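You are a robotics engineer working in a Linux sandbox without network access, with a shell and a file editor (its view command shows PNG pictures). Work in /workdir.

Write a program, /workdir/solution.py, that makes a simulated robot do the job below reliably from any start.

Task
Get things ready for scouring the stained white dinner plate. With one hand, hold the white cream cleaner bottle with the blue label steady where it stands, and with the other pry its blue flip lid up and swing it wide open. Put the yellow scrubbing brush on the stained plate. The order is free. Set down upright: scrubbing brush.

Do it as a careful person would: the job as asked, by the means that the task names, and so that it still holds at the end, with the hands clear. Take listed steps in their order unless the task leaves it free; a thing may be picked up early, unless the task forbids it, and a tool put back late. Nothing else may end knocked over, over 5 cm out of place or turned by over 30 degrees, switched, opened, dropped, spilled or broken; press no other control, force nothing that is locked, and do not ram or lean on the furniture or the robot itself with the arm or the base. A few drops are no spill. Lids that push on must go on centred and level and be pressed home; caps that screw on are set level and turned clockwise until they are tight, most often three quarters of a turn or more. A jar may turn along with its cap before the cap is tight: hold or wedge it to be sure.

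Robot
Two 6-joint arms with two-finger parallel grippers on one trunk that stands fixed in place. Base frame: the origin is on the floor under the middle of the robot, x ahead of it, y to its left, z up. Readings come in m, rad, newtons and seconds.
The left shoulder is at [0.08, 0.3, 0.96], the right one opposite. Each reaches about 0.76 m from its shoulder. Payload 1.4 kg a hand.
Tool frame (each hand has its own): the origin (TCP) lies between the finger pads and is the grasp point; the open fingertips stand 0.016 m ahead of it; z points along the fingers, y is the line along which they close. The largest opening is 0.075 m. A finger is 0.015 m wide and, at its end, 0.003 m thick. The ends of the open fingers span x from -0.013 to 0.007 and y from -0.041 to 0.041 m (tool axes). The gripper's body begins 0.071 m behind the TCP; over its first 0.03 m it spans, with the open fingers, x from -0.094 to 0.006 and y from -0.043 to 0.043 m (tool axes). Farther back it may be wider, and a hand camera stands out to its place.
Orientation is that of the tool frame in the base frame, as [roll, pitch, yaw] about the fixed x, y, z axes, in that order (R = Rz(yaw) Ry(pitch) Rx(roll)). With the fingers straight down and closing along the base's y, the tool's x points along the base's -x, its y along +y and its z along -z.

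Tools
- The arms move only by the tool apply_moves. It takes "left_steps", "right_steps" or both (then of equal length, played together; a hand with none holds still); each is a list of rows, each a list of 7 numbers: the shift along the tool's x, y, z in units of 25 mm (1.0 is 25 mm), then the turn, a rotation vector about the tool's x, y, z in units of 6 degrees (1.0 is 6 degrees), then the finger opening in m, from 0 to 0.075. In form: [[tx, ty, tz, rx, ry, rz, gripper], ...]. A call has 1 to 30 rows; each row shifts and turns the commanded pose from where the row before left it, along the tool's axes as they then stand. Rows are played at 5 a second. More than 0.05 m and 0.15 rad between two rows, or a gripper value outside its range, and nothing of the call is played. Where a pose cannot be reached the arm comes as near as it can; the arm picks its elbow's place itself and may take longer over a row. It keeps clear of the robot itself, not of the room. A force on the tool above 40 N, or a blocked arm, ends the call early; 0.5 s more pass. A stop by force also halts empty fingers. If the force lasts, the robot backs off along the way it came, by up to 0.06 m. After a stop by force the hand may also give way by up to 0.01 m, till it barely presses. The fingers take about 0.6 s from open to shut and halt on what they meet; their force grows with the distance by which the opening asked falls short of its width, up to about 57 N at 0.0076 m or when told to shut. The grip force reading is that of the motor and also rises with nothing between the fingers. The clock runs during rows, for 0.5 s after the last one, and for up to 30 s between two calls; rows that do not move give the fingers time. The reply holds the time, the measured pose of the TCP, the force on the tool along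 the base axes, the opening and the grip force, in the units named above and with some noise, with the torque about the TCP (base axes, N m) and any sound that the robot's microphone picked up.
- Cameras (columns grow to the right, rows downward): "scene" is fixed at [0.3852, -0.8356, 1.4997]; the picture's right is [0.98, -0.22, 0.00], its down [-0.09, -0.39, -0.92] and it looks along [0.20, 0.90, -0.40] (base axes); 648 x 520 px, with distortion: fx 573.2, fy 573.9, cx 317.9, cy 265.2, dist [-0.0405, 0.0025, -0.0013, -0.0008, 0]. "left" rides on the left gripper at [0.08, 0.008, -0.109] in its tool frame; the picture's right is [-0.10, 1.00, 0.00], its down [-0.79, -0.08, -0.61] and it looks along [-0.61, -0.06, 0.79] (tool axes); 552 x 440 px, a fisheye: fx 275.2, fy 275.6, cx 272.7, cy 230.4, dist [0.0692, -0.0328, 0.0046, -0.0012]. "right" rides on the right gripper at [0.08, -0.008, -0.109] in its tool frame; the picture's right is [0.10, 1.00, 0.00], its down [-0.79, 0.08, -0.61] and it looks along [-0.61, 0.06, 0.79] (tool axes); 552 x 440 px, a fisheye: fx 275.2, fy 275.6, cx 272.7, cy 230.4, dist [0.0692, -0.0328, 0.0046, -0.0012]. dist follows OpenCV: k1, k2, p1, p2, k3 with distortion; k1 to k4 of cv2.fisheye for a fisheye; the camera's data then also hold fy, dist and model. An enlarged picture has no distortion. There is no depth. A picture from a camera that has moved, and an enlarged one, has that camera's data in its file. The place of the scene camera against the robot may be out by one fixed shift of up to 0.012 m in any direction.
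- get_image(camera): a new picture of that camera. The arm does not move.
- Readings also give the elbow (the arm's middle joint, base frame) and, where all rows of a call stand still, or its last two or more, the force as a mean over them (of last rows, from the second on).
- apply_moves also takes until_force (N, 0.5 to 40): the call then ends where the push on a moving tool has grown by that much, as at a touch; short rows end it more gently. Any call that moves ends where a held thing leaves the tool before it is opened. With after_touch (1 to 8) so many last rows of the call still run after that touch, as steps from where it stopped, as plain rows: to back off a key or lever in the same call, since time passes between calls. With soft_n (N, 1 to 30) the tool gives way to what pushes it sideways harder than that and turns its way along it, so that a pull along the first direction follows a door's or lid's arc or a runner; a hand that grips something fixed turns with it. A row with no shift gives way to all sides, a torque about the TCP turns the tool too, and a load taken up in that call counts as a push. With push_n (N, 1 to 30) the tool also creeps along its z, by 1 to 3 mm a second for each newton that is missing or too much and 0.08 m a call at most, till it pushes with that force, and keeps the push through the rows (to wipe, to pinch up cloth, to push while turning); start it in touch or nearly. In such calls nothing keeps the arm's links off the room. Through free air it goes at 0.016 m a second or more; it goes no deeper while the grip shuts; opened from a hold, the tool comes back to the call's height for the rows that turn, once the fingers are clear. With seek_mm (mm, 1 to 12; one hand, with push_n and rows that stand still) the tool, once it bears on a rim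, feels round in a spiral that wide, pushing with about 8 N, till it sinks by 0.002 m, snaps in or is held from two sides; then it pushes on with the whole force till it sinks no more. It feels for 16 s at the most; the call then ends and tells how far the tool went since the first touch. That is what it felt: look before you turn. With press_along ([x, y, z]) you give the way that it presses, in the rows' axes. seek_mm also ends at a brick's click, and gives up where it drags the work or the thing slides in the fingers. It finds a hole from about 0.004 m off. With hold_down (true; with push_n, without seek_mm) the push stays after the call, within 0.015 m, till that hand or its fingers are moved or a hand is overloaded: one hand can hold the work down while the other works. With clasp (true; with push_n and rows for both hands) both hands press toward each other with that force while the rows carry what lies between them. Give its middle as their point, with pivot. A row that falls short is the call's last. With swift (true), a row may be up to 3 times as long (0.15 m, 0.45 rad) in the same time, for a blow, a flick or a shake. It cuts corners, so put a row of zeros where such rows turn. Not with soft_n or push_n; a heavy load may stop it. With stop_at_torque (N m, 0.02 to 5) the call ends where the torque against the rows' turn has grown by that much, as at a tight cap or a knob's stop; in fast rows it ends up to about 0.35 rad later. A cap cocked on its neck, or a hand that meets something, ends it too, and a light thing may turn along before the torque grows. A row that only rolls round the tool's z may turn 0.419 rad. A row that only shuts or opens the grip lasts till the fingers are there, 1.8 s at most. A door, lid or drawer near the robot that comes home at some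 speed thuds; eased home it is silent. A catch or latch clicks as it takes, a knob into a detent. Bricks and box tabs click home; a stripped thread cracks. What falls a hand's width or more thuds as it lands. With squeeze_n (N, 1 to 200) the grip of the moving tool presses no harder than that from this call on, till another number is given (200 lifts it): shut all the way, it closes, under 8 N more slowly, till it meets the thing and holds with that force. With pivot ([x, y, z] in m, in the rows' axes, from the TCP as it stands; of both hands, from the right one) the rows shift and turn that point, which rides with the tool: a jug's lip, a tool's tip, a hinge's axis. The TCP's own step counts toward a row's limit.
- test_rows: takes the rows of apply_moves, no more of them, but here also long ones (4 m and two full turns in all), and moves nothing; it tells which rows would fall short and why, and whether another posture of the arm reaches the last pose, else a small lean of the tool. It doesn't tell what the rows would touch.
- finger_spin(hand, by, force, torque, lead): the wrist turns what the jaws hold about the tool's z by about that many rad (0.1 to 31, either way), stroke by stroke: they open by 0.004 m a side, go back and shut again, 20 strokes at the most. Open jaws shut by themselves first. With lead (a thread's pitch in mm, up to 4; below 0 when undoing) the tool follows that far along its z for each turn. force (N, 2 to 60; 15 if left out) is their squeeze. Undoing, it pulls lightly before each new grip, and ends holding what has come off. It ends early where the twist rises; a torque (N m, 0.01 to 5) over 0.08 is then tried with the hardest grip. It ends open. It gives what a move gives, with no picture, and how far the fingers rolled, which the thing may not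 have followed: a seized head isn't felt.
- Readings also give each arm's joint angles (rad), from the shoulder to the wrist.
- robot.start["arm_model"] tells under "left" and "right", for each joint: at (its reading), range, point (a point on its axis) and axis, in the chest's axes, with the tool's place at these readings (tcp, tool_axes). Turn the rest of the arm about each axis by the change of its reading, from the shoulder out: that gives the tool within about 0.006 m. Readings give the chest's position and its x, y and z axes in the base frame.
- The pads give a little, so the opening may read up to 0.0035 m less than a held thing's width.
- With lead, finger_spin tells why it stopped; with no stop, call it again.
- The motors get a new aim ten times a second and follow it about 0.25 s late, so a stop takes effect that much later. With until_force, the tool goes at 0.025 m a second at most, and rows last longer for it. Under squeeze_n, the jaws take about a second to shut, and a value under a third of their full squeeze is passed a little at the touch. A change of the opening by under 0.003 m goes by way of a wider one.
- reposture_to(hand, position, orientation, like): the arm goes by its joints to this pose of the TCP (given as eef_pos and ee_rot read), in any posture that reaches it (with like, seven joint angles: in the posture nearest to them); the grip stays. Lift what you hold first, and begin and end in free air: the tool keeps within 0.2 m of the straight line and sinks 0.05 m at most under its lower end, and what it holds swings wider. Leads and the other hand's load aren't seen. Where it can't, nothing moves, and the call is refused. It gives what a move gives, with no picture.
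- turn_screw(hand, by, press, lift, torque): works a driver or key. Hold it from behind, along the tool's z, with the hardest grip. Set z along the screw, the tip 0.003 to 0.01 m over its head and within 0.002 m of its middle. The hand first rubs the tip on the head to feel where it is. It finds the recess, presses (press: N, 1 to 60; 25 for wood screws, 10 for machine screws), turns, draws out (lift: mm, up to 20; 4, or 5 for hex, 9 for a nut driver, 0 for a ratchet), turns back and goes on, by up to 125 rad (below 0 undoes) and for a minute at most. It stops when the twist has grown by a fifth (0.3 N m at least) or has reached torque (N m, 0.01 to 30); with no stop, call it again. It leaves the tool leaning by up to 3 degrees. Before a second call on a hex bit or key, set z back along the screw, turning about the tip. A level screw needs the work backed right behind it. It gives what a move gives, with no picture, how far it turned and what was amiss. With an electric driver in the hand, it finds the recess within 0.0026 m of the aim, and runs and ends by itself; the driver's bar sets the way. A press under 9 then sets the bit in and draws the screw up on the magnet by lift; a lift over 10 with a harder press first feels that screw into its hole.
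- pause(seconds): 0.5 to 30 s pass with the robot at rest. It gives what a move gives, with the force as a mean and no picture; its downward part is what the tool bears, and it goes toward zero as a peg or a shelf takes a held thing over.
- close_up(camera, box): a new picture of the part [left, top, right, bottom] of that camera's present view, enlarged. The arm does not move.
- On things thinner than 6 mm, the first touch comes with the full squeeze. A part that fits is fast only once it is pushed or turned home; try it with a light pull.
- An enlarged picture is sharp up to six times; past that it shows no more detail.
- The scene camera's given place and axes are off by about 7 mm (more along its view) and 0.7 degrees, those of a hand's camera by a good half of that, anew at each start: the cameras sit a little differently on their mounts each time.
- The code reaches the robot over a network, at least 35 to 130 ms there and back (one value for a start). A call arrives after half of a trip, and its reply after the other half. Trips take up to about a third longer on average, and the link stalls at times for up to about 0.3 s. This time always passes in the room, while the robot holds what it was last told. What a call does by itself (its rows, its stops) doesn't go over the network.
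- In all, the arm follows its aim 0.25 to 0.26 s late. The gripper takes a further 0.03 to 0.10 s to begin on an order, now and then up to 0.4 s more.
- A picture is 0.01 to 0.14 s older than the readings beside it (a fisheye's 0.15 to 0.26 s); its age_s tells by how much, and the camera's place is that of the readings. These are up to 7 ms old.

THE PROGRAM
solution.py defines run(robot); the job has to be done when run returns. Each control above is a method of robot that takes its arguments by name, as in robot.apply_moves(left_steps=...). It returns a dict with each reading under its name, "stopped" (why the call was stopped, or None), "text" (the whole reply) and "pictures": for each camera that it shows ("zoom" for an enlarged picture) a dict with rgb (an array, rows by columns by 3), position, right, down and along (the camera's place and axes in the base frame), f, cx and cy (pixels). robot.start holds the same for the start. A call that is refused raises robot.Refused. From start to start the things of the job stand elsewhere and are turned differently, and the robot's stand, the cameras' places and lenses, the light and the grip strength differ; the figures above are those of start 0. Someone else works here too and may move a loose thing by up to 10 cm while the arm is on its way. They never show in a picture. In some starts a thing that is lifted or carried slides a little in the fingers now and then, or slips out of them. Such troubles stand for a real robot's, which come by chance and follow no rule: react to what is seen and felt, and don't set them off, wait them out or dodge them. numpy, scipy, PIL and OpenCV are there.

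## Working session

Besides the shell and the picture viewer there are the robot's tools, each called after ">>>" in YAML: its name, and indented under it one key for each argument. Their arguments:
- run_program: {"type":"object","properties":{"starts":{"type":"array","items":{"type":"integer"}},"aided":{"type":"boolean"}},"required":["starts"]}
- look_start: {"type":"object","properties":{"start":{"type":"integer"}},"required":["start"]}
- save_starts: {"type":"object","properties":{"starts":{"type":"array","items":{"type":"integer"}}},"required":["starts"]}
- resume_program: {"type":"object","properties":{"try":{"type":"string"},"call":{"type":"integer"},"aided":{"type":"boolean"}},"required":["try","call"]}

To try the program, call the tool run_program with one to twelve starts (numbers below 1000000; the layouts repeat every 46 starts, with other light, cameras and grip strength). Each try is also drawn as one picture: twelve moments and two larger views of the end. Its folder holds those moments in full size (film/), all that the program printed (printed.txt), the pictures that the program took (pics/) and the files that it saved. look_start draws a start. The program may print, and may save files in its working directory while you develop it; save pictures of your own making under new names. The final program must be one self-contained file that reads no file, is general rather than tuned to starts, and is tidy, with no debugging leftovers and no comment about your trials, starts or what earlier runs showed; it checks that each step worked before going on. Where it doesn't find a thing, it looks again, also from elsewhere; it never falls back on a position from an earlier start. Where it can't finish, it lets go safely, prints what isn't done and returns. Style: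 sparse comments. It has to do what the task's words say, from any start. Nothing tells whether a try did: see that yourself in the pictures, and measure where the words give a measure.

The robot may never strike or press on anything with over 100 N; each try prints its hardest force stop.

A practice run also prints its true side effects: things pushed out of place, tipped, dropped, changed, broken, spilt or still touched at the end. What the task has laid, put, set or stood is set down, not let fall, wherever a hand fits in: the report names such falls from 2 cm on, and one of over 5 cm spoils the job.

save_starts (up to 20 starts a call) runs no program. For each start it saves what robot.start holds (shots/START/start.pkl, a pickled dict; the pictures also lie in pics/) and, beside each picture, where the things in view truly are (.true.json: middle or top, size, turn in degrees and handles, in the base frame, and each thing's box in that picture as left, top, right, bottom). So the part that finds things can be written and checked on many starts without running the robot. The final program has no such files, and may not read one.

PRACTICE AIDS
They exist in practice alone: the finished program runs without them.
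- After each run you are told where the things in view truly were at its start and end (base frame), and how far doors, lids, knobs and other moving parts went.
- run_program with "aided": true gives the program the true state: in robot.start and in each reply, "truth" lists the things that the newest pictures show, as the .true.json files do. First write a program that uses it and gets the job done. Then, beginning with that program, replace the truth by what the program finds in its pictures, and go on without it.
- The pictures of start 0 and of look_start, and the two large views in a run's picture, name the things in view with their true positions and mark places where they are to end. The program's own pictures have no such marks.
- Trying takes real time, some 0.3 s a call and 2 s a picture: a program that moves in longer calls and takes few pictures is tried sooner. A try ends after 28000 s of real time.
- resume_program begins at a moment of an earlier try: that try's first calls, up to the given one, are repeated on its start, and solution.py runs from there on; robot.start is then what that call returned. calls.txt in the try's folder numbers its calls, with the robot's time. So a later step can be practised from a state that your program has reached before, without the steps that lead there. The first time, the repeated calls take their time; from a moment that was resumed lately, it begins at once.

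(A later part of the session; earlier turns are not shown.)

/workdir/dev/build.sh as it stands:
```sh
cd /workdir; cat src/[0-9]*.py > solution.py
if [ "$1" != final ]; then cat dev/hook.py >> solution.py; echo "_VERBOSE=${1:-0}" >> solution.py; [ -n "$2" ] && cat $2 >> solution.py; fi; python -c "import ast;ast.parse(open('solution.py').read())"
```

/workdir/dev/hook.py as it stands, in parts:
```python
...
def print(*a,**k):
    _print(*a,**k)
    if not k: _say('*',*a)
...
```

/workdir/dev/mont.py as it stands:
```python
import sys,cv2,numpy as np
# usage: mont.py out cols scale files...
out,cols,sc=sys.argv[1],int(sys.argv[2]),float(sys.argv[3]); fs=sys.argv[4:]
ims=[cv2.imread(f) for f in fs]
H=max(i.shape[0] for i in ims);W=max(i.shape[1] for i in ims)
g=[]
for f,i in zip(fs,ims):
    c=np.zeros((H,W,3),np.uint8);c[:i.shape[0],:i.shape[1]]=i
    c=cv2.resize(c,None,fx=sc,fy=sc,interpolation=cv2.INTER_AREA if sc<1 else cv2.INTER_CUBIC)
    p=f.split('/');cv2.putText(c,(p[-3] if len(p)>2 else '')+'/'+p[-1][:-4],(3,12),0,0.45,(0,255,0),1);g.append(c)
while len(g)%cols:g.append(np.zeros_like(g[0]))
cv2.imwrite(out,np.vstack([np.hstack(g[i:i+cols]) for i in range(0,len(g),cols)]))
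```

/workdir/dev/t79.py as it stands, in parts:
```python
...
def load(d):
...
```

>>> run_program:
  starts: [1315,1269,1321,1328,1341,1326]
  aided: true

```text
start 1315: the program ran to its end; ended at 678 s after 450 calls; force stops 0; side effects: none; picture: runs/078_start1315/film.png
truly, at the start (base frame, m): cream cleaner middle [0.632, 0.268, 1.003], turned -62.0 degrees; cream cleaner flip lid middle [0.632, 0.268, 1.11], turned to -0.0 degrees (shut 0.0, open 150.0); scrubbing brush middle [0.573, -0.041, 0.942], turned -93.0 degrees; dinner plate middle [0.803, -0.082, 0.912], turned 86.0 degrees; dishwasher power button middle [0.445, 0.23, 0.771], slid to -0.0 (shut 0.0, open 0.002); dishwasher program dial middle [0.436, 0.17, 0.777], turned to 0.0 degrees (shut 0.0, open 240.0); dishwasher start button middle [0.445, -0.11, 0.771], slid to -0.0 (shut 0.0, open 0.002); middle cupboard drawer middle [0.656, -0.436, 0.771], slid to 0.0 (shut 0.0, open 0.473)
truly, at the end (base frame, m): cream cleaner middle [0.628, 0.263, 1.003], turned -63.0 degrees; cream cleaner flip lid middle [0.663, 0.28, 1.115], turned to 144.7 degrees (shut 0.0, open 150.0); scrubbing brush middle [0.798, -0.08, 0.948], turned -163.0 degrees; dinner plate middle [0.802, -0.082, 0.912], turned 86.0 degrees; dishwasher power button middle [0.445, 0.23, 0.771], slid to -0.0 (shut 0.0, open 0.002); dishwasher program dial middle [0.436, 0.17, 0.777], turned to 0.0 degrees (shut 0.0, open 240.0)
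truly, parts that move: cream cleaner flip lid turns from 0 (shut) to 150 (open) degrees: -0 at the start, -0 to 144.7 on the way, 144.7 at the end; dishwasher power button slides from 0 (shut) to 2 (open) mm: -0 at the start, -0 to -0 on the way, -0 at the end; dishwasher program dial turns from 0 (shut) to 240 (open) degrees: 0 at the start, 0 to 0 on the way, 0 at the end; dishwasher start button slides from 0 (shut) to 2 (open) mm: -0 at the start, -0 to -0 on the way, -0 at the end; middle cupboard drawer slides from 0 (shut) to 473 (open) mm: 0 at the start, 0 to 0 on the way, 0 at the end; pull nozzle slides from 0 (shut) to 4 (open) mm: -0 at the start, -0 to -0 on the way, -0 at the end
the bottle is too far for the right hand

start 1269: the program ran to its end; ended at 590 s after 406 calls; force stops 0; side effects: none; picture: runs/078_start1269/film.png
truly, at the start (base frame, m): cream cleaner middle [0.632, 0.268, 1.003], turned -62.0 degrees; cream cleaner flip lid middle [0.632, 0.268, 1.11], turned to -0.0 degrees (shut 0.0, open 150.0); scrubbing brush middle [0.573, -0.041, 0.942], turned -93.0 degrees; dinner plate middle [0.803, -0.082, 0.912], turned 86.0 degrees; dishwasher power button middle [0.445, 0.23, 0.771], slid to -0.0 (shut 0.0, open 0.002); dishwasher program dial middle [0.436, 0.17, 0.777], turned to 0.0 degrees (shut 0.0, open 240.0); dishwasher start button middle [0.445, -0.11, 0.771], slid to -0.0 (shut 0.0, open 0.002); middle cupboard drawer middle [0.656, -0.436, 0.771], slid to 0.0 (shut 0.0, open 0.473)
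truly, at the end (base frame, m): cream cleaner middle [0.627, 0.262, 1.003], turned -63.0 degrees; cream cleaner flip lid middle [0.662, 0.279, 1.115], turned to 145.9 degrees (shut 0.0, open 150.0); scrubbing brush middle [0.797, -0.081, 0.948], turned -167.0 degrees; dinner plate middle [0.803, -0.082, 0.912], turned 86.0 degrees; dishwasher power button middle [0.445, 0.23, 0.771], slid to -0.0 (shut 0.0, open 0.002); dishwasher program dial middle [0.436, 0.17, 0.777], turned to 0.0 degrees (shut 0.0, open 240.0)
truly, parts that move: cream cleaner flip lid turns from 0 (shut) to 150 (open) degrees: -0 at the start, -0 to 145.9 on the way, 145.9 at the end; dishwasher power button slides from 0 (shut) to 2 (open) mm: -0 at the start, -0 to -0 on the way, -0 at the end; dishwasher program dial turns from 0 (shut) to 240 (open) degrees: 0 at the start, 0 to 0 on the way, 0 at the end; dishwasher start button slides from 0 (shut) to 2 (open) mm: -0 at the start, -0 to -0 on the way, -0 at the end; middle cupboard drawer slides from 0 (shut) to 473 (open) mm: 0 at the start, 0 to 0 on the way, 0 at the end
the bottle is too far for the right hand

start 1321: the program ran to its end; ended at 358 s after 251 calls; force stops 0; side effects: none; picture: runs/078_start1321/film.png
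truly, at the start (base frame, m): cream cleaner middle [0.526, 0.284, 1.003], turned -25.0 degrees; cream cleaner flip lid middle [0.526, 0.284, 1.11], turned to -0.0 degrees (shut 0.0, open 150.0); scrubbing brush middle [0.506, -0.146, 0.942], turned 130.0 degrees; dinner plate middle [0.752, -0.087, 0.912], turned 87.0 degrees; dishwasher power button middle [0.395, 0.28, 0.771], slid to -0.0 (shut 0.0, open 0.002); dishwasher program dial middle [0.386, 0.22, 0.777], turned to 0.0 degrees (shut 0.0, open 240.0); dishwasher start button middle [0.395, -0.06, 0.771], slid to -0.0 (shut 0.0, open 0.002); middle cupboard drawer middle [0.606, -0.386, 0.771], slid to 0.0 (shut 0.0, open 0.473); teaspoon middle [0.65, -0.55, 0.907], turned -90.0 degrees
truly, at the end (base frame, m): cream cleaner middle [0.527, 0.285, 1.003], turned -28.0 degrees; cream cleaner flip lid middle [0.545, 0.319, 1.115], turned to 146.4 degrees (shut 0.0, open 150.0); scrubbing brush middle [0.751, -0.081, 0.948], turned -164.0 degrees; dinner plate middle [0.753, -0.086, 0.912], turned 87.0 degrees; dishwasher program dial middle [0.386, 0.22, 0.777], turned to 0.0 degrees (shut 0.0, open 240.0)
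truly, parts that move: cream cleaner flip lid turns from 0 (shut) to 150 (open) degrees: -0 at the start, -0 to 146.4 on the way, 146.4 at the end; dishwasher power button slides from 0 (shut) to 2 (open) mm: -0 at the start, -0 to -0 on the way, -0 at the end; dishwasher program dial turns from 0 (shut) to 240 (open) degrees: 0 at the start, 0 to 0 on the way, 0 at the end; dishwasher start button slides from 0 (shut) to 2 (open) mm: -0 at the start, -0 to -0 on the way, -0 at the end; middle cupboard drawer slides from 0 (shut) to 473 (open) mm: 0 at the start, 0 to 0 on the way, 0 at the end; pull nozzle slides from 0 (shut) to 4 (open) mm: -0 at the start, -0 to -0 on the way, -0 at the end

start 1328: the program ran to its end; ended at 258 s after 169 calls; force stops 0; side effects: none; picture: runs/078_start1328/film.png
truly, at the start (base frame, m): cream cleaner middle [0.533, 0.294, 1.003], turned -53.0 degrees; cream cleaner flip lid middle [0.533, 0.294, 1.11], turned to -0.0 degrees (shut 0.0, open 150.0); scrubbing brush middle [0.532, 0.098, 0.942], turned -137.0 degrees; dinner plate middle [0.718, -0.17, 0.912], turned -179.0 degrees; dishwasher power button middle [0.395, 0.18, 0.771], slid to -0.0 (shut 0.0, open 0.002); dishwasher start button middle [0.395, -0.16, 0.771], slid to -0.0 (shut 0.0, open 0.002); dishwasher program dial middle [0.386, 0.12, 0.777], turned to 0.0 degrees (shut 0.0, open 240.0); middle cupboard drawer middle [0.606, -0.486, 0.771], slid to 0.0 (shut 0.0, open 0.473)
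truly, at the end (base frame, m): cream cleaner middle [0.532, 0.294, 1.003], turned -54.0 degrees; cream cleaner flip lid middle [0.564, 0.317, 1.115], turned to 146.2 degrees (shut 0.0, open 150.0); scrubbing brush middle [0.714, -0.169, 0.948], turned -171.0 degrees; dinner plate middle [0.718, -0.17, 0.912], turned -179.0 degrees; dishwasher power button middle [0.395, 0.18, 0.771], slid to -0.0 (shut 0.0, open 0.002); dishwasher start button middle [0.395, -0.16, 0.771], slid to -0.0 (shut 0.0, open 0.002); dishwasher program dial middle [0.386, 0.12, 0.777], turned to 0.0 degrees (shut 0.0, open 240.0)
truly, parts that move: cream cleaner flip lid turns from 0 (shut) to 150 (open) degrees: -0 at the start, -0 to 146.2 on the way, 146.2 at the end; dishwasher power button slides from 0 (shut) to 2 (open) mm: -0 at the start, -0 to -0 on the way, -0 at the end; dishwasher start button slides from 0 (shut) to 2 (open) mm: -0 at the start, -0 to -0 on the way, -0 at the end; dishwasher program dial turns from 0 (shut) to 240 (open) degrees: 0 at the start, 0 to 0 on the way, 0 at the end; middle cupboard drawer slides from 0 (shut) to 473 (open) mm: 0 at the start, 0 to 0 on the way, 0 at the end; pull nozzle slides from 0 (shut) to 4 (open) mm: -0 at the start, -0 to -0 on the way, -0 at the end

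start 1341: the program ran to its end; ended at 553 s after 390 calls; force stops 0; side effects: none; picture: runs/078_start1341/film.png
truly, at the start (base frame, m): cream cleaner middle [0.62, 0.137, 1.003], turned -43.0 degrees; cream cleaner flip lid middle [0.62, 0.137, 1.11], turned to -0.0 degrees (shut 0.0, open 150.0); scrubbing brush middle [0.565, -0.057, 0.942], turned -62.0 degrees; dinner plate middle [0.805, -0.113, 0.912], turned -2.0 degrees; dishwasher power button middle [0.445, 0.23, 0.771], slid to -0.0 (shut 0.0, open 0.002); dishwasher program dial middle [0.436, 0.17, 0.777], turned to 0.0 degrees (shut 0.0, open 240.0); dishwasher start button middle [0.445, -0.11, 0.771], slid to -0.0 (shut 0.0, open 0.002); middle cupboard drawer middle [0.656, -0.436, 0.771], slid to 0.0 (shut 0.0, open 0.473)
truly, at the end (base frame, m): cream cleaner middle [0.622, 0.133, 1.003], turned -46.0 degrees; cream cleaner flip lid middle [0.649, 0.159, 1.118], turned to 137.2 degrees (shut 0.0, open 150.0); scrubbing brush middle [0.81, -0.11, 0.948], turned 13.0 degrees; dinner plate middle [0.807, -0.112, 0.912], turned -2.0 degrees; dishwasher power button middle [0.445, 0.23, 0.771], slid to -0.0 (shut 0.0, open 0.002); dishwasher program dial middle [0.436, 0.17, 0.777], turned to 0.0 degrees (shut 0.0, open 240.0)
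truly, parts that move: cream cleaner flip lid turns from 0 (shut) to 150 (open) degrees: -0 at the start, -0 to 137.2 on the way, 137.2 at the end; dishwasher power button slides from 0 (shut) to 2 (open) mm: -0 at the start, -0 to -0 on the way, -0 at the end; dishwasher program dial turns from 0 (shut) to 240 (open) degrees: 0 at the start, 0 to 0 on the way, 0 at the end; dishwasher start button slides from 0 (shut) to 2 (open) mm: -0 at the start, -0 to -0 on the way, -0 at the end; middle cupboard drawer slides from 0 (shut) to 473 (open) mm: 0 at the start, 0 to 0 on the way, 0 at the end
the right hand does not see the brush where it was

start 1326: the program ran to its end; ended at 389 s after 253 calls; force stops 0; side effects: none; picture: runs/078_start1326/film.png
truly, at the start (base frame, m): cream cleaner middle [0.627, 0.216, 1.003], turned 0.0 degrees; cream cleaner flip lid middle [0.627, 0.216, 1.11], turned to -0.0 degrees (shut 0.0, open 150.0); scrubbing brush middle [0.476, 0.078, 0.942], turned -124.0 degrees; dinner plate middle [0.752, 0.024, 0.912], turned 169.0 degrees; dishwasher power button middle [0.445, 0.28, 0.771], slid to -0.0 (shut 0.0, open 0.002); dishwasher program dial middle [0.436, 0.22, 0.777], turned to 0.0 degrees (shut 0.0, open 240.0); dishwasher start button middle [0.445, -0.06, 0.771], slid to -0.0 (shut 0.0, open 0.002); middle cupboard drawer middle [0.656, -0.386, 0.771], slid to 0.0 (shut 0.0, open 0.473)
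truly, at the end (base frame, m): cream cleaner middle [0.627, 0.217, 1.003], turned 9.0 degrees; cream cleaner flip lid middle [0.62, 0.256, 1.114], turned to 150.0 degrees (shut 0.0, open 150.0); scrubbing brush middle [0.747, 0.023, 0.948], turned -22.0 degrees; dinner plate middle [0.752, 0.024, 0.912], turned 169.0 degrees; dishwasher program dial middle [0.436, 0.22, 0.777], turned to 0.0 degrees (shut 0.0, open 240.0)
truly, parts that move: cream cleaner flip lid turns from 0 (shut) to 150 (open) degrees: -0 at the start, -0 to 150 on the way, 150 at the end; dishwasher power button slides from 0 (shut) to 2 (open) mm: -0 at the start, -0 to -0 on the way, -0 at the end; dishwasher program dial turns from 0 (shut) to 240 (open) degrees: 0 at the start, 0 to 0 on the way, 0 at the end; dishwasher start button slides from 0 (shut) to 2 (open) mm: -0 at the start, -0 to -0 on the way, -0 at the end; middle cupboard drawer slides from 0 (shut) to 473 (open) mm: 0 at the start, 0 to 0 on the way, 0 at the end; pull nozzle slides from 0 (shut) to 4 (open) mm: -0 at the start, -0 to -0 on the way, -0 at the end
```

```bash
cd /workdir; python dev/sum.py 078 | cut -c1-1100; grep -c TOUCH runs/078_*/dbg.txt; grep -h TOUCH runs/078_*/dbg.txt | cut -c1-150
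```

```text
1269(27) |brush 6.0 -1 h173 t15 r-24 w60 J25 |centre 1.3 -1 h180 t16 r0 w60 J26 |hold 30.0 |hold 30.0 |hold 30.0 |hold 25.0 -1 h108 t-26 r0 z-34 |hold 16.2 -1 h120 t-26 r0 z-34 J45 |hold 23.0 -1 h108 t-26 r0 z-34 * the bottle is too far for the right hand |hold 14.0 -1 h132 t-26 r0 z-34 J45 |hold 14.3 -1 h120 t-26 r0 z-34 J48 0/0 J39 22/23 19/23 J40 40/41 J40 57/62 59/62 J39 83/82 82/82 J38 102/99 103/99 J37 123/113 117/113 116/113 J38 130/126 128/126 J39 142/140 J40 148/146 S148/146 J45 S146/146
1315(27) |brush 6.1 -1 h173 t15 r-24 w60 J26 |centre 1.9 -1 h180 t16 r0 w60 J26 |centre 2.5 -1 h180 t16 r0 w60 J26 |hold 30.0 |hold 30.0 |hold 30.0 |hold 21.8 -1 h108 t-26 r0 z-34 |hold 14.9 -1 h120 t-26 r0 z-34 J45 |hold 20.5 -1 h108 t-26 r0 z-34 * the bottle is too far for the right hand |hold 13.8 -1 h132 t-26 r0 z-34 J45 |hold 14.3 -1 h120 t-26 r0 z-34 J44 0/0 J39 0/0 J39 12/11 11/11 J39 34/35 33/35 21/35 22/35 J40 51/53 52/53 J40 70/75 72/75 J38 99/97 100/97 J38 110/110 111/110 J38 134/129 131/129 J40 147/144 S146/145 J46 S144/145
1321(33) |brush 5.3 -1 h-169 t23 r24 w60 J26 |centre 0.0 -1 h180 t25 r0 w60 J26 |hold 26.8 -1 h96 t-26 r0 z-34 J39 0/0 J39 33/33 32/33 J40 64/68 66/68 65/68 J37 99/103 101/103 J36 135/133 136/133 J39 151/146 S147/146
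1326(38) |brush 6.8 -1 h180 t37 r0 w60 J26 |brush 3.0 1 h4 t20 r12 w60 J26 |hold 30.0 |hold 13.4 -1 h48 t-26 r0 z-34 J48 0/0 J39 40/37 37/37 J40 59/60 60/60 J39 94/93 92/93 J38 125/121 124/121 J39 137/128 J40 142/140 J40 152/150 49Boq0.44 S149/150
1328(40) |brush 1.2 -1 h180 t25 r0 w60 J25 |hold 30.0 |hold 19.8 -1 h108 t-26 r0 z-34 J40 0/0 J39 23/22 22/22 J40 56/56 55/56 J40 89/88 J37 105/102 104/102 J35 137/131 134/131 J39 150/146 S145/146
1341(7) |brush 6.8 1 h0 t30 r0 w60 J25 |brush 3.5 -1 h0 t20 r0 w60 16Brq0.11 * the right hand does not see the brush where it was |brush 3.5 -1 h0 t20 r0 w60 J25 |centre 0.1 -1 h0 t20 r0 w60 J26 |hold 14.0 1 h-7 t12 r0 z-107 J46 0/0 J39 22/25 23/25 J40 46/49 47/49 J40 65/62 64/62 J40 75/73 J40 82/83 J40 95/94 J40 105/102 104/102 100/102 J40 110/114 J40 121/122 J40 134/132 J40 148/134 J40 152/137 S140/137 138/137
runs/078_start1269/dbg.txt:0
runs/078_start1315/dbg.txt:0
runs/078_start1321/dbg.txt:0
runs/078_start1326/dbg.txt:0
runs/078_start1328/dbg.txt:0
runs/078_start1341/dbg.txt:0
```

```bash
cd /workdir && bash dev/build.sh final && cp solution.py dev/final_v8.py && cp -r src src_v8 && awk 'length>120{print FILENAME": "FNR": "length}' solution.py; wc -l solution.py; grep -n "open(\|pickle\|truth\|_say\|imwrite" solution.py; python -m pyflakes solution.py 2>&1 | head; grep -n "#" solution.py | cut -c1-150; sed -n '/def settle/,/return norm(offset)/p' solution.py; rm -rf __pycache__
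```

```text
1270 solution.py
1123:    def lid_open(self):
1267:    if not job.lid_open():
python3.13: No module named pyflakes
60:# ---------------------------------------------------------------- pictures
262:# ---------------------------------------------------------------- the things, as convex parts
271:    least, likely, sure = 0.3, 0.45, 0.62  # qualities of a fit: to follow it, to accept it, to look no further
307:    fallen, propped, leaning = 105.5, 80, 25  # its roll: handle on the counter, on the plate's rim, in the air
455:# ---------------------------------------------------------------- arms and plans
590:Grips = namedtuple("Grips", "poses costs opening")  # tool poses in the brush's frame
764:# ---------------------------------------------------------------- the robot
793:        self.aim, self.bias = self.pose, np.eye(4)  # the commanded pose is bias @ aim
911:    # ------------------------------------------------------------ looking
959:                if agrees and thing is BRUSH and camera is not self.scene:  # a hand's camera misjudges far places
968:        if thing is BRUSH and (norm(x[3:5]) > 6 or self.off_centre(x) < 0.06):  # wholly or partly on the plate
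1015:    # ------------------------------------------------------------ coming and going
1043:    # ------------------------------------------------------------ the brush
1121:    # ------------------------------------------------------------ the bottle
1159:        if short or norm(place - bottle) > 0.025:  # less may be the fixed camera's error, so the hand tries first
1164:        holder.press(4 if grip[2, 3] > SHOULDER else 2)  # held by its shoulder, only its foot keeps it from tipping
1211:                onward = (frame(x) @ CAP.swing(before + turn))[:3, 2]  # the lead takes up the arm's play
1222:    # ------------------------------------------------------------ the whole
    def settle(self, goal, free=False):
        """Goes there, shakes off the joints' friction and makes up for the rest; gives how far off it stays.

        In free air it learns how far the arm sags. Much more than that elsewhere is a touch, and is not pushed against.
        """
        for _ in range(3):
            goal = reachable(self.side, goal)
            q = posture(self.side, goal)[0]
            sway = np.outer([1, -0.9, 0.75, -0.6, 0.45, -0.3, 0.15, 0, 0], [0.8, 0.8, -1.1, 1.4, -1.8, 2.2])
            self.move(goal)
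            self.move(*links(self.side, q + sway)[2], step=0.04, turn=8)
            command = self.bias @ self.aim
            stretch, play = (command - self.pose)[:3, 3], [0.008, 0.008, 0.016]
            self.sag = stretch if free else self.sag
            excess = stretch - np.clip(stretch, self.sag - play, self.sag + play)
            self.aim, self.touching = shift(excess) @ self.pose, excess.any()
            self.bias = command @ inv(self.aim)
            offset, rotation = difference(self.pose, goal)
            if norm(offset) < 0.002 and norm(rotation) < 1.5:
                break
        return norm(offset)
```

>>> run_program:
  starts: [1380,1381,1382,1383,1384,1385,1386,1387,1388,1389,1390,1391]

```text
start 1380: the program ran to its end; ended at 244 s after 164 calls; force stops 0; side effects: none; picture: runs/079_start1380/film.png
truly, at the start (base frame, m): cream cleaner middle [0.458, 0.198, 1.003], turned -83.0 degrees; cream cleaner flip lid middle [0.458, 0.198, 1.11], turned to -0.0 degrees (shut 0.0, open 150.0); scrubbing brush middle [0.485, -0.124, 0.942], turned 72.0 degrees; dinner plate middle [0.725, -0.1, 0.912], turned 107.0 degrees; dishwasher power button middle [0.395, 0.28, 0.771], slid to -0.0 (shut 0.0, open 0.002); dishwasher program dial middle [0.386, 0.22, 0.777], turned to 0.0 degrees (shut 0.0, open 240.0); dishwasher start button middle [0.395, -0.06, 0.771], slid to -0.0 (shut 0.0, open 0.002); middle cupboard drawer middle [0.606, -0.386, 0.771], slid to 0.0 (shut 0.0, open 0.473); teaspoon middle [0.65, -0.55, 0.907], turned -90.0 degrees
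truly, at the end (base frame, m): cream cleaner middle [0.458, 0.198, 1.003], turned -83.0 degrees; cream cleaner flip lid middle [0.496, 0.203, 1.116], turned to 141.1 degrees (shut 0.0, open 150.0); scrubbing brush middle [0.728, -0.1, 0.948], turned 18.0 degrees; dinner plate middle [0.725, -0.1, 0.912], turned 108.0 degrees; dishwasher program dial middle [0.386, 0.22, 0.777], turned to 0.0 degrees (shut 0.0, open 240.0)
truly, parts that move: cream cleaner flip lid turns from 0 (shut) to 150 (open) degrees: -0 at the start, -0 to 141.1 on the way, 141.1 at the end; dishwasher power button slides from 0 (shut) to 2 (open) mm: -0 at the start, -0 to -0 on the way, -0 at the end; dishwasher program dial turns from 0 (shut) to 240 (open) degrees: 0 at the start, 0 to 0 on the way, 0 at the end; dishwasher start button slides from 0 (shut) to 2 (open) mm: -0 at the start, -0 to -0 on the way, -0 at the end; middle cupboard drawer slides from 0 (shut) to 473 (open) mm: 0 at the start, 0 to 0 on the way, 0 at the end

start 1381: the program ran to its end; ended at 285 s after 189 calls; force stops 0; side effects: none; picture: runs/079_start1381/film.png
truly, at the start (base frame, m): cream cleaner middle [0.497, 0.098, 1.003], turned 26.0 degrees; cream cleaner flip lid middle [0.497, 0.098, 1.11], turned to -0.0 degrees (shut 0.0, open 150.0); scrubbing brush middle [0.562, -0.091, 0.942], turned 33.0 degrees; dinner plate middle [0.82, -0.229, 0.912], turned -90.0 degrees; dishwasher start button middle [0.445, -0.26, 0.771], slid to -0.0 (shut 0.0, open 0.002); dishwasher power button middle [0.445, 0.08, 0.771], slid to -0.0 (shut 0.0, open 0.002); dishwasher program dial middle [0.436, 0.02, 0.777], turned to 0.0 degrees (shut 0.0, open 240.0)
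truly, at the end (base frame, m): cream cleaner middle [0.498, 0.103, 1.003], turned 27.0 degrees; cream cleaner flip lid middle [0.48, 0.138, 1.115], turned to 146.4 degrees (shut 0.0, open 150.0); scrubbing brush middle [0.819, -0.231, 0.948], turned 1.0 degrees; dinner plate middle [0.82, -0.229, 0.912], turned -90.0 degrees; dishwasher start button middle [0.445, -0.26, 0.771], slid to -0.0 (shut 0.0, open 0.002)
truly, parts that move: cream cleaner flip lid turns from 0 (shut) to 150 (open) degrees: -0 at the start, -0 to 146.4 on the way, 146.4 at the end; dishwasher start button slides from 0 (shut) to 2 (open) mm: -0 at the start, -0 to -0 on the way, -0 at the end; dishwasher power button slides from 0 (shut) to 2 (open) mm: -0 at the start, -0 to -0 on the way, -0 at the end; dishwasher program dial turns from 0 (shut) to 240 (open) degrees: 0 at the start, 0 to 0 on the way, 0 at the end

start 1382: the program ran to its end; ended at 345 s after 228 calls; force stops 0; side effects: none; picture: runs/079_start1382/film.png
truly, at the start (base frame, m): cream cleaner middle [0.592, 0.163, 1.003], turned 71.0 degrees; cream cleaner flip lid middle [0.592, 0.163, 1.11], turned to -0.0 degrees (shut 0.0, open 150.0); scrubbing brush middle [0.549, -0.143, 0.942], turned -46.0 degrees; dinner plate middle [0.823, -0.181, 0.912], turned -78.0 degrees; dishwasher start button middle [0.495, -0.21, 0.771], slid to -0.0 (shut 0.0, open 0.002); dishwasher power button middle [0.495, 0.13, 0.771], slid to -0.0 (shut 0.0, open 0.002); dishwasher program dial middle [0.486, 0.07, 0.777], turned to 0.0 degrees (shut 0.0, open 240.0); middle cupboard drawer middle [0.706, -0.536, 0.771], slid to 0.0 (shut 0.0, open 0.473)
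truly, at the end (base frame, m): cream cleaner middle [0.591, 0.164, 1.003], turned 72.0 degrees; cream cleaner flip lid middle [0.553, 0.177, 1.114], turned to 150.0 degrees (shut 0.0, open 150.0); scrubbing brush middle [0.827, -0.178, 0.948], turned 12.0 degrees; dinner plate middle [0.823, -0.181, 0.912], turned -78.0 degrees; dishwasher start button middle [0.495, -0.21, 0.771], slid to -0.0 (shut 0.0, open 0.002)
truly, parts that move: cream cleaner flip lid turns from 0 (shut) to 150 (open) degrees: -0 at the start, -0 to 150 on the way, 150 at the end; dishwasher start button slides from 0 (shut) to 2 (open) mm: -0 at the start, -0 to -0 on the way, -0 at the end; dishwasher power button slides from 0 (shut) to 2 (open) mm: -0 at the start, -0 to -0 on the way, -0 at the end; dishwasher program dial turns from 0 (shut) to 240 (open) degrees: 0 at the start, 0 to 0 on the way, 0 at the end; middle cupboard drawer slides from 0 (shut) to 473 (open) mm: 0 at the start, 0 to 0 on the way, 0 at the end

start 1383: the program ran to its end; ended at 493 s after 338 calls; force stops 0; side effects: none; picture: runs/079_start1383/film.png
truly, at the start (base frame, m): cream cleaner middle [0.498, 0.051, 1.003], turned 23.0 degrees; cream cleaner flip lid middle [0.498, 0.051, 1.11], turned to -0.0 degrees (shut 0.0, open 150.0); scrubbing brush middle [0.434, -0.127, 0.942], turned -58.0 degrees; dinner plate middle [0.72, -0.077, 0.912], turned -90.0 degrees; dishwasher power button middle [0.345, 0.18, 0.771], slid to -0.0 (shut 0.0, open 0.002); dishwasher program dial middle [0.336, 0.12, 0.777], turned to 0.0 degrees (shut 0.0, open 240.0); dishwasher start button middle [0.345, -0.16, 0.771], slid to -0.0 (shut 0.0, open 0.002); middle cupboard drawer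 middle [0.556, -0.486, 0.771], slid to 0.0 (shut 0.0, open 0.473); teaspoon middle [0.6, -0.65, 0.907], turned -90.0 degrees
truly, at the end (base frame, m): cream cleaner middle [0.5, 0.056, 1.003], turned 23.0 degrees; cream cleaner flip lid middle [0.484, 0.092, 1.114], turned to 150.0 degrees (shut 0.0, open 150.0); scrubbing brush middle [0.721, -0.079, 0.948], turned 17.0 degrees; dinner plate middle [0.72, -0.077, 0.912], turned -90.0 degrees; dishwasher start button middle [0.345, -0.16, 0.771], slid to -0.0 (shut 0.0, open 0.002); dishwasher power button middle [0.345, 0.18, 0.771], slid to -0.0 (shut 0.0, open 0.002); dishwasher program dial middle [0.336, 0.12, 0.777], turned to 0.0 degrees (shut 0.0, open 240.0)
truly, parts that move: cream cleaner flip lid turns from 0 (shut) to 150 (open) degrees: -0 at the start, -0 to 150 on the way, 150 at the end; dishwasher power button slides from 0 (shut) to 2 (open) mm: -0 at the start, -0 to -0 on the way, -0 at the end; dishwasher program dial turns from 0 (shut) to 240 (open) degrees: 0 at the start, 0 to 0 on the way, 0 at the end; dishwasher start button slides from 0 (shut) to 2 (open) mm: -0 at the start, -0 to -0 on the way, -0 at the end; middle cupboard drawer slides from 0 (shut) to 473 (open) mm: 0 at the start, 0 to 0 on the way, 0 at the end
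the right hand was stopped: stopped in row 2 (right hand): the held thing left the tool; the commanded pose is now the measured one
the right hand was stopped: stopped in row 6 (right hand): the held thing left the tool; the commanded pose is now the measured one

start 1384: the program ran to its end; ended at 337 s after 237 calls; force stops 0; side effects: none; picture: runs/079_start1384/film.png
truly, at the start (base frame, m): cream cleaner middle [0.602, 0.1, 1.003], turned 18.0 degrees; cream cleaner flip lid middle [0.602, 0.1, 1.11], turned to -0.0 degrees (shut 0.0, open 150.0); scrubbing brush middle [0.507, -0.074, 0.942], turned 43.0 degrees; dinner plate middle [0.77, -0.271, 0.912], turned -90.0 degrees; dishwasher start button middle [0.395, -0.31, 0.771], slid to -0.0 (shut 0.0, open 0.002); dishwasher power button middle [0.395, 0.03, 0.771], slid to -0.0 (shut 0.0, open 0.002); dishwasher program dial middle [0.386, -0.03, 0.777], turned to 0.0 degrees (shut 0.0, open 240.0); dishwasher tablet middle [0.629, 0.603, 0.903], turned -126.0 degrees; washing-up liquid bottle middle [0.754, 0.444, 0.966], turned -135.0 degrees; striped dishcloth middle [0.714, 0.534, 0.922], its own corners [[0.71, 0.453, 0.913], [0.708, 0.455, 0.91], [0.713, 0.452, 0.924], [0.712, 0.452, 0.918]], 27% lying open; checked tea towel middle [0.749, 0.504, 0.903], its own corners [[0.77, 0.353, 0.899], [0.769, 0.355, 0.896], [0.771, 0.35, 0.926], [0.771, 0.348, 0.921]], 27% lying open; bottle cap middle [0.756, 0.444, 1.019], turned -135.0 degrees; pull nozzle middle [0.756, 0.444, 1.037], slid to -0.0 (shut 0.0, open 0.004); dishwasher tablet middle [0.655, 0.654, 0.904], turned -126.0 degrees; scouring sponge middle [0.792, 0.5, 0.922]; sink plug middle [0.792, 0.5,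 0.948], turned -133.0 degrees
truly, at the end (base frame, m): cream cleaner middle [0.598, 0.11, 1.003], turned 24.0 degrees; cream cleaner flip lid middle [0.582, 0.147, 1.114], turned to 150.0 degrees (shut 0.0, open 150.0); scrubbing brush middle [0.766, -0.275, 0.948], turned 2.0 degrees; dinner plate middle [0.77, -0.271, 0.912], turned -90.0 degrees; dishwasher start button middle [0.395, -0.31, 0.771], slid to -0.0 (shut 0.0, open 0.002)
truly, parts that move: cream cleaner flip lid turns from 0 (shut) to 150 (open) degrees: -0 at the start, -0 to 150 on the way, 150 at the end; dishwasher start button slides from 0 (shut) to 2 (open) mm: -0 at the start, -0 to -0 on the way, -0 at the end; dishwasher power button slides from 0 (shut) to 2 (open) mm: -0 at the start, -0 to -0 on the way, -0 at the end; dishwasher program dial turns from 0 (shut) to 240 (open) degrees: 0 at the start, 0 to 0 on the way, 0 at the end; pull nozzle slides from 0 (shut) to 4 (open) mm: -0 at the start, -0 to -0 on the way, -0 at the end; plug ring turns from 0 (shut) to 100 (open) degrees: -0 at the start, -0 to -0 on the way, -0 at the end
the right hand was stopped: stopped in row 1 (right hand): the held thing left the tool; the commanded pose is now the measured one

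start 1385: the program ran to its end; ended at 355 s after 231 calls; force stops 0; side effects: none; picture: runs/079_start1385/film.png
truly, at the start (base frame, m): cream cleaner middle [0.522, 0.207, 1.003], turned 86.0 degrees; cream cleaner flip lid middle [0.522, 0.207, 1.11], turned to -0.0 degrees (shut 0.0, open 150.0); scrubbing brush middle [0.514, -0.081, 0.942], turned -138.0 degrees; dinner plate middle [0.82, -0.194, 0.912], turned -90.0 degrees; dishwasher power button middle [0.445, 0.28, 0.771], slid to -0.0 (shut 0.0, open 0.002); dishwasher program dial middle [0.436, 0.22, 0.777], turned to 0.0 degrees (shut 0.0, open 240.0); dishwasher start button middle [0.445, -0.06, 0.771], slid to -0.0 (shut 0.0, open 0.002); middle cupboard drawer middle [0.656, -0.386, 0.771], slid to 0.0 (shut 0.0, open 0.473)
truly, at the end (base frame, m): cream cleaner middle [0.52, 0.205, 1.003], turned 86.0 degrees; cream cleaner flip lid middle [0.481, 0.208, 1.114], turned to 150.0 degrees (shut 0.0, open 150.0); scrubbing brush middle [0.824, -0.19, 0.948], turned 179.0 degrees; dinner plate middle [0.822, -0.194, 0.912], turned -90.0 degrees; dishwasher program dial middle [0.436, 0.22, 0.777], turned to 0.0 degrees (shut 0.0, open 240.0)
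truly, parts that move: cream cleaner flip lid turns from 0 (shut) to 150 (open) degrees: -0 at the start, -0 to 150 on the way, 150 at the end; dishwasher power button slides from 0 (shut) to 2 (open) mm: -0 at the start, -0 to -0 on the way, -0 at the end; dishwasher program dial turns from 0 (shut) to 240 (open) degrees: 0 at the start, 0 to 0 on the way, 0 at the end; dishwasher start button slides from 0 (shut) to 2 (open) mm: -0 at the start, -0 to -0 on the way, -0 at the end; middle cupboard drawer slides from 0 (shut) to 473 (open) mm: 0 at the start, 0 to 0 on the way, 0 at the end
the right hand was stopped: stopped in row 1 (right hand): the held thing left the tool; the commanded pose is now the measured one

start 1386: the program ran to its end; ended at 285 s after 200 calls; force stops 0; side effects: none; picture: runs/079_start1386/film.png
truly, at the start (base frame, m): cream cleaner middle [0.564, 0.151, 1.003], turned 169.0 degrees; cream cleaner flip lid middle [0.564, 0.151, 1.11], turned to -0.0 degrees (shut 0.0, open 150.0); scrubbing brush middle [0.467, 0.016, 0.942], turned -153.0 degrees; dinner plate middle [0.72, -0.085, 0.912], turned -90.0 degrees; dishwasher program dial middle [0.336, 0.32, 0.777], turned to 0.0 degrees (shut 0.0, open 240.0); dishwasher power button middle [0.345, 0.38, 0.771], slid to -0.0 (shut 0.0, open 0.002); dishwasher start button middle [0.345, 0.04, 0.771], slid to -0.0 (shut 0.0, open 0.002); teaspoon middle [0.6, -0.45, 0.907], turned -90.0 degrees; mug middle [0.6, -0.668, 0.947], turned -90.0 degrees
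truly, at the end (base frame, m): cream cleaner middle [0.566, 0.15, 1.003], turned 164.0 degrees; cream cleaner flip lid middle [0.555, 0.112, 1.114], turned to 150.0 degrees (shut 0.0, open 150.0); scrubbing brush middle [0.717, -0.089, 0.948], turned -163.0 degrees; dinner plate middle [0.72, -0.085, 0.912], turned -90.0 degrees; dishwasher program dial middle [0.336, 0.32, 0.777], turned to 0.0 degrees (shut 0.0, open 240.0)
truly, parts that move: cream cleaner flip lid turns from 0 (shut) to 150 (open) degrees: -0 at the start, -0 to 150 on the way, 150 at the end; dishwasher program dial turns from 0 (shut) to 240 (open) degrees: 0 at the start, 0 to 0 on the way, 0 at the end; dishwasher power button slides from 0 (shut) to 2 (open) mm: -0 at the start, -0 to -0 on the way, -0 at the end; dishwasher start button slides from 0 (shut) to 2 (open) mm: -0 at the start, -0 to -0 on the way, -0 at the end

start 1387: the program ran to its end; ended at 531 s after 358 calls; force stops 0; side effects: none; picture: runs/079_start1387/film.png
truly, at the start (base frame, m): cream cleaner middle [0.62, 0.137, 1.003], turned -43.0 degrees; cream cleaner flip lid middle [0.62, 0.137, 1.11], turned to -0.0 degrees (shut 0.0, open 150.0); scrubbing brush middle [0.565, -0.057, 0.942], turned -62.0 degrees; dinner plate middle [0.805, -0.113, 0.912], turned -2.0 degrees; dishwasher power button middle [0.445, 0.23, 0.771], slid to -0.0 (shut 0.0, open 0.002); dishwasher program dial middle [0.436, 0.17, 0.777], turned to 0.0 degrees (shut 0.0, open 240.0); dishwasher start button middle [0.445, -0.11, 0.771], slid to -0.0 (shut 0.0, open 0.002); middle cupboard drawer middle [0.656, -0.436, 0.771], slid to 0.0 (shut 0.0, open 0.473)
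truly, at the end (base frame, m): cream cleaner middle [0.619, 0.136, 1.003], turned -43.0 degrees; cream cleaner flip lid middle [0.645, 0.164, 1.115], turned to 144.3 degrees (shut 0.0, open 150.0); scrubbing brush middle [0.805, -0.111, 0.948], turned 13.0 degrees; dinner plate middle [0.805, -0.113, 0.912], turned -2.0 degrees; dishwasher program dial middle [0.436, 0.17, 0.777], turned to 0.0 degrees (shut 0.0, open 240.0)
truly, parts that move: cream cleaner flip lid turns from 0 (shut) to 150 (open) degrees: -0 at the start, -0 to 144.3 on the way, 144.3 at the end; dishwasher power button slides from 0 (shut) to 2 (open) mm: -0 at the start, -0 to -0 on the way, -0 at the end; dishwasher program dial turns from 0 (shut) to 240 (open) degrees: 0 at the start, 0 to 0 on the way, 0 at the end; dishwasher start button slides from 0 (shut) to 2 (open) mm: -0 at the start, -0 to -0 on the way, -0 at the end; middle cupboard drawer slides from 0 (shut) to 473 (open) mm: 0 at the start, 0 to 0 on the way, 0 at the end
the brush has been moved

start 1388: the program ran to its end; ended at 777 s after 500 calls; force stops 0; side effects: none; picture: runs/079_start1388/film.png
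truly, at the start (base frame, m): cream cleaner middle [0.564, 0.148, 1.003], turned -55.0 degrees; cream cleaner flip lid middle [0.564, 0.148, 1.11], turned to -0.0 degrees (shut 0.0, open 150.0); scrubbing brush middle [0.387, -0.137, 0.942], turned -96.0 degrees; dinner plate middle [0.669, -0.16, 0.912], turned 86.0 degrees; dishwasher power button middle [0.345, 0.28, 0.771], slid to -0.0 (shut 0.0, open 0.002); dishwasher program dial middle [0.336, 0.22, 0.777], turned to 0.0 degrees (shut 0.0, open 240.0); teaspoon middle [0.6, -0.55, 0.907], turned -90.0 degrees; middle cupboard drawer middle [0.556, -0.386, 0.771], slid to 0.0 (shut 0.0, open 0.473); dishwasher start button middle [0.345, -0.06, 0.771], slid to -0.0 (shut 0.0, open 0.002)
truly, at the end (base frame, m): cream cleaner middle [0.567, 0.144, 1.003], turned -58.0 degrees; cream cleaner flip lid middle [0.601, 0.165, 1.114], turned to 150.0 degrees (shut 0.0, open 150.0); scrubbing brush middle [0.673, -0.162, 0.948], turned -167.0 degrees; dinner plate middle [0.669, -0.16, 0.912], turned 86.0 degrees; dishwasher program dial middle [0.336, 0.22, 0.777], turned to 0.0 degrees (shut 0.0, open 240.0)
truly, parts that move: cream cleaner flip lid turns from 0 (shut) to 150 (open) degrees: -0 at the start, -0 to 150 on the way, 150 at the end; dishwasher power button slides from 0 (shut) to 2 (open) mm: -0 at the start, -0 to -0 on the way, -0 at the end; dishwasher program dial turns from 0 (shut) to 240 (open) degrees: 0 at the start, 0 to 0 on the way, 0 at the end; middle cupboard drawer slides from 0 (shut) to 473 (open) mm: 0 at the start, 0 to 0 on the way, 0 at the end; dishwasher start button slides from 0 (shut) to 2 (open) mm: -0 at the start, -0 to -0 on the way, -0 at the end
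the right hand does not see the bottle where it was
the right hand does not see the bottle where it was
the right hand does not see the lid
the right hand does not see the lid
the right hand does not see the lid

start 1389: the program ran to its end; ended at 271 s after 187 calls; force stops 0; side effects: none; picture: runs/079_start1389/film.png
truly, at the start (base frame, m): cream cleaner middle [0.517, 0.169, 1.003], turned -75.0 degrees; cream cleaner flip lid middle [0.517, 0.169, 1.11], turned to -0.0 degrees (shut 0.0, open 150.0); scrubbing brush middle [0.402, -0.146, 0.942], turned 75.0 degrees; dinner plate middle [0.685, -0.246, 0.912], turned -103.0 degrees; dishwasher power button middle [0.345, 0.08, 0.771], slid to -0.0 (shut 0.0, open 0.002); dishwasher start button middle [0.345, -0.26, 0.771], slid to -0.0 (shut 0.0, open 0.002); dishwasher program dial middle [0.336, 0.02, 0.777], turned to 0.0 degrees (shut 0.0, open 240.0); middle cupboard drawer middle [0.556, -0.586, 0.771], slid to 0.0 (shut 0.0, open 0.473); bottle cap middle [0.706, 0.494, 1.019], turned -135.0 degrees; pull nozzle middle [0.706, 0.494, 1.037], slid to -0.0 (shut 0.0, open 0.004); washing-up liquid bottle middle [0.704, 0.494, 0.966], turned -135.0 degrees
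truly, at the end (base frame, m): cream cleaner middle [0.516, 0.17, 1.003], turned -76.0 degrees; cream cleaner flip lid middle [0.554, 0.179, 1.115], turned to 146.3 degrees (shut 0.0, open 150.0); scrubbing brush middle [0.686, -0.251, 0.948], turned 4.0 degrees; dinner plate middle [0.685, -0.246, 0.912], turned -102.0 degrees; dishwasher start button middle [0.345, -0.26, 0.771], slid to -0.0 (shut 0.0, open 0.002); dishwasher power button middle [0.345, 0.08, 0.771], slid to -0.0 (shut 0.0, open 0.002)
truly, parts that move: cream cleaner flip lid turns from 0 (shut) to 150 (open) degrees: -0 at the start, -0 to 146.3 on the way, 146.3 at the end; dishwasher power button slides from 0 (shut) to 2 (open) mm: -0 at the start, -0 to -0 on the way, -0 at the end; dishwasher start button slides from 0 (shut) to 2 (open) mm: -0 at the start, -0 to -0 on the way, -0 at the end; dishwasher program dial turns from 0 (shut) to 240 (open) degrees: 0 at the start, 0 to 0 on the way, 0 at the end; middle cupboard drawer slides from 0 (shut) to 473 (open) mm: 0 at the start, 0 to 0 on the way, 0 at the end; pull nozzle slides from 0 (shut) to 4 (open) mm: -0 at the start, -0 to -0 on the way, -0 at the end

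start 1390: the program ran to its end; ended at 364 s after 252 calls; force stops 0; side effects: none; picture: runs/079_start1390/film.png
truly, at the start (base frame, m): cream cleaner middle [0.602, 0.135, 1.003], turned 11.0 degrees; cream cleaner flip lid middle [0.602, 0.135, 1.11], turned to -0.0 degrees (shut 0.0, open 150.0); scrubbing brush middle [0.629, -0.169, 0.942], turned 87.0 degrees; dinner plate middle [0.82, -0.183, 0.912], turned -90.0 degrees; dishwasher start button middle [0.445, -0.26, 0.771], slid to -0.0 (shut 0.0, open 0.002); dishwasher power button middle [0.445, 0.08, 0.771], slid to -0.0 (shut 0.0, open 0.002); dishwasher program dial middle [0.436, 0.02, 0.777], turned to 0.0 degrees (shut 0.0, open 240.0)
truly, at the end (base frame, m): cream cleaner middle [0.602, 0.135, 1.003], turned 11.0 degrees; cream cleaner flip lid middle [0.595, 0.173, 1.114], turned to 148.3 degrees (shut 0.0, open 150.0); scrubbing brush middle [0.823, -0.18, 0.948], turned 21.0 degrees; dinner plate middle [0.82, -0.183, 0.912], turned -90.0 degrees; dishwasher start button middle [0.445, -0.26, 0.771], slid to -0.0 (shut 0.0, open 0.002)
truly, parts that move: cream cleaner flip lid turns from 0 (shut) to 150 (open) degrees: -0 at the start, -0 to 148.3 on the way, 148.3 at the end; dishwasher start button slides from 0 (shut) to 2 (open) mm: -0 at the start, -0 to -0 on the way, -0 at the end; dishwasher power button slides from 0 (shut) to 2 (open) mm: -0 at the start, -0 to -0 on the way, -0 at the end; dishwasher program dial turns from 0 (shut) to 240 (open) degrees: 0 at the start, 0 to 0 on the way, 0 at the end; middle cupboard drawer slides from 0 (shut) to 473 (open) mm: 0 at the start, 0 to 0 on the way, 0 at the end; pull nozzle slides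 from 0 (shut) to 4 (open) mm: -0 at the start, -0 to -0 on the way, -0 at the end

start 1391: the program ran to its end; ended at 332 s after 225 calls; force stops 0; side effects: none; picture: runs/079_start1391/film.png
truly, at the start (base frame, m): cream cleaner middle [0.43, 0.216, 1.003], turned 111.0 degrees; cream cleaner flip lid middle [0.43, 0.216, 1.11], turned to -0.0 degrees (shut 0.0, open 150.0); scrubbing brush middle [0.47, 0.047, 0.942], turned -178.0 degrees; dinner plate middle [0.74, -0.008, 0.912], turned -6.0 degrees; dishwasher power button middle [0.395, 0.23, 0.771], slid to -0.0 (shut 0.0, open 0.002); dishwasher start button middle [0.395, -0.11, 0.771], slid to -0.0 (shut 0.0, open 0.002); dishwasher program dial middle [0.386, 0.17, 0.777], turned to 0.0 degrees (shut 0.0, open 240.0); middle cupboard drawer middle [0.606, -0.436, 0.771], slid to 0.0 (shut 0.0, open 0.473)
truly, at the end (base frame, m): cream cleaner middle [0.43, 0.214, 1.003], turned 111.0 degrees; cream cleaner flip lid middle [0.394, 0.2, 1.114], turned to 150.0 degrees (shut 0.0, open 150.0); scrubbing brush middle [0.741, -0.007, 0.948], turned -159.0 degrees; dinner plate middle [0.741, -0.008, 0.912], turned -6.0 degrees; dishwasher program dial middle [0.386, 0.17, 0.777], turned to 0.0 degrees (shut 0.0, open 240.0); dishwasher start button middle [0.395, -0.11, 0.771], slid to -0.0 (shut 0.0, open 0.002)
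truly, parts that move: cream cleaner flip lid turns from 0 (shut) to 150 (open) degrees: -0 at the start, -0 to 150 on the way, 150 at the end; dishwasher power button slides from 0 (shut) to 2 (open) mm: -0 at the start, -0 to -0 on the way, -0 at the end; dishwasher start button slides from 0 (shut) to 2 (open) mm: -0 at the start, -0 to -0 on the way, -0 at the end; dishwasher program dial turns from 0 (shut) to 240 (open) degrees: 0 at the start, 0 to 0 on the way, 0 at the end; middle cupboard drawer slides from 0 (shut) to 473 (open) mm: 0 at the start, 0 to 0 on the way, 0 at the end
```

```bash
cd /workdir; python - <<'EOF'
import glob,json,numpy as np
fs=sorted(glob.glob('runs/079_start1388/pics/*.json'))
o=[]
for f in fs:
    d=json.load(open(f));p=np.array(d['position'])
    o.append(f.split('/')[-1][:-5].replace('_zoom','')+('S' if p[1]<-0.7 else 'H'))
print(' '.join(o))
EOF
```

```text
000_leftH 000_rightH 000_sceneS 004_leftH 005H 010_rightH 011H 014_sceneS 015S 016_sceneS 017S 018_sceneS 019S 023S 025S 026H 030H 033H 057S 058S 077_sceneS 078S 079_sceneS 080S 081_sceneS 082S 086S 088S 089H 093H 096H 107H 113H 118_sceneS 119S 120_sceneS 121S 122_sceneS 123S 126S 129S 130H 138H 146H 158H 164H 169_sceneS 170S 171_sceneS 172S 173_sceneS 174S 177S 179S 180H 186H 194H 204H 211H 217H 220H 226H 231H 237H 241_sceneS 242S 243_sceneS 244S 245_sceneS 246S 249S 251S 252H 255H 259H 268H 274H 277H 280H 286H 290_sceneS 291S 292_sceneS 293S 294_sceneS 295S 298S 300S 301H 304H 307H 317H 320H 328H 333H 338H 344H 348_sceneS 349S 350_sceneS 351S 352_sceneS 353S 356S 358S 359H 364H 372H 381H 389H 396H 403H 409H 413H 418H 421H 425H 433H 437H 440H 444H 447H 452H 455H 459H 464H 469H 474H 477H 484H 488H 496H 500H 503H 507H 514H 518H 522H 527H 531H 536H 541_sceneS 542S 543_sceneS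 544S 545S 546_sceneS 547S
```

View /workdir/runs/079_start1388/film.png

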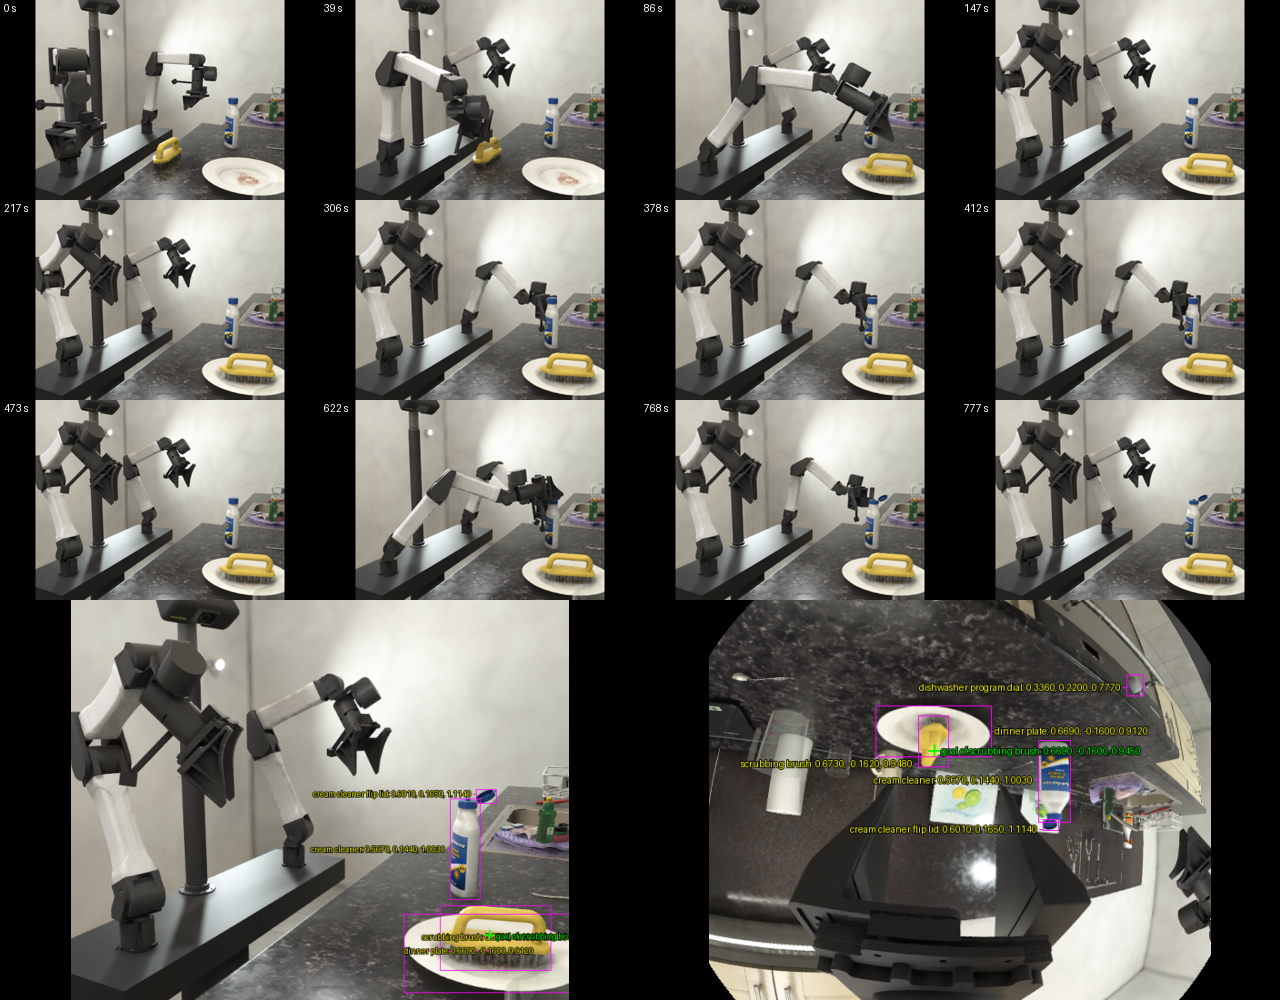

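```bash
cd /workdir && P=runs/079_start1388/pics; python dev/mont.py dev/m.png 4 0.55 $(for n in 107 113 158 211 217 220 226 231 268 274 277 280; do ls $P/${n}_zoom.png; done)
```

```text
(no output)
```

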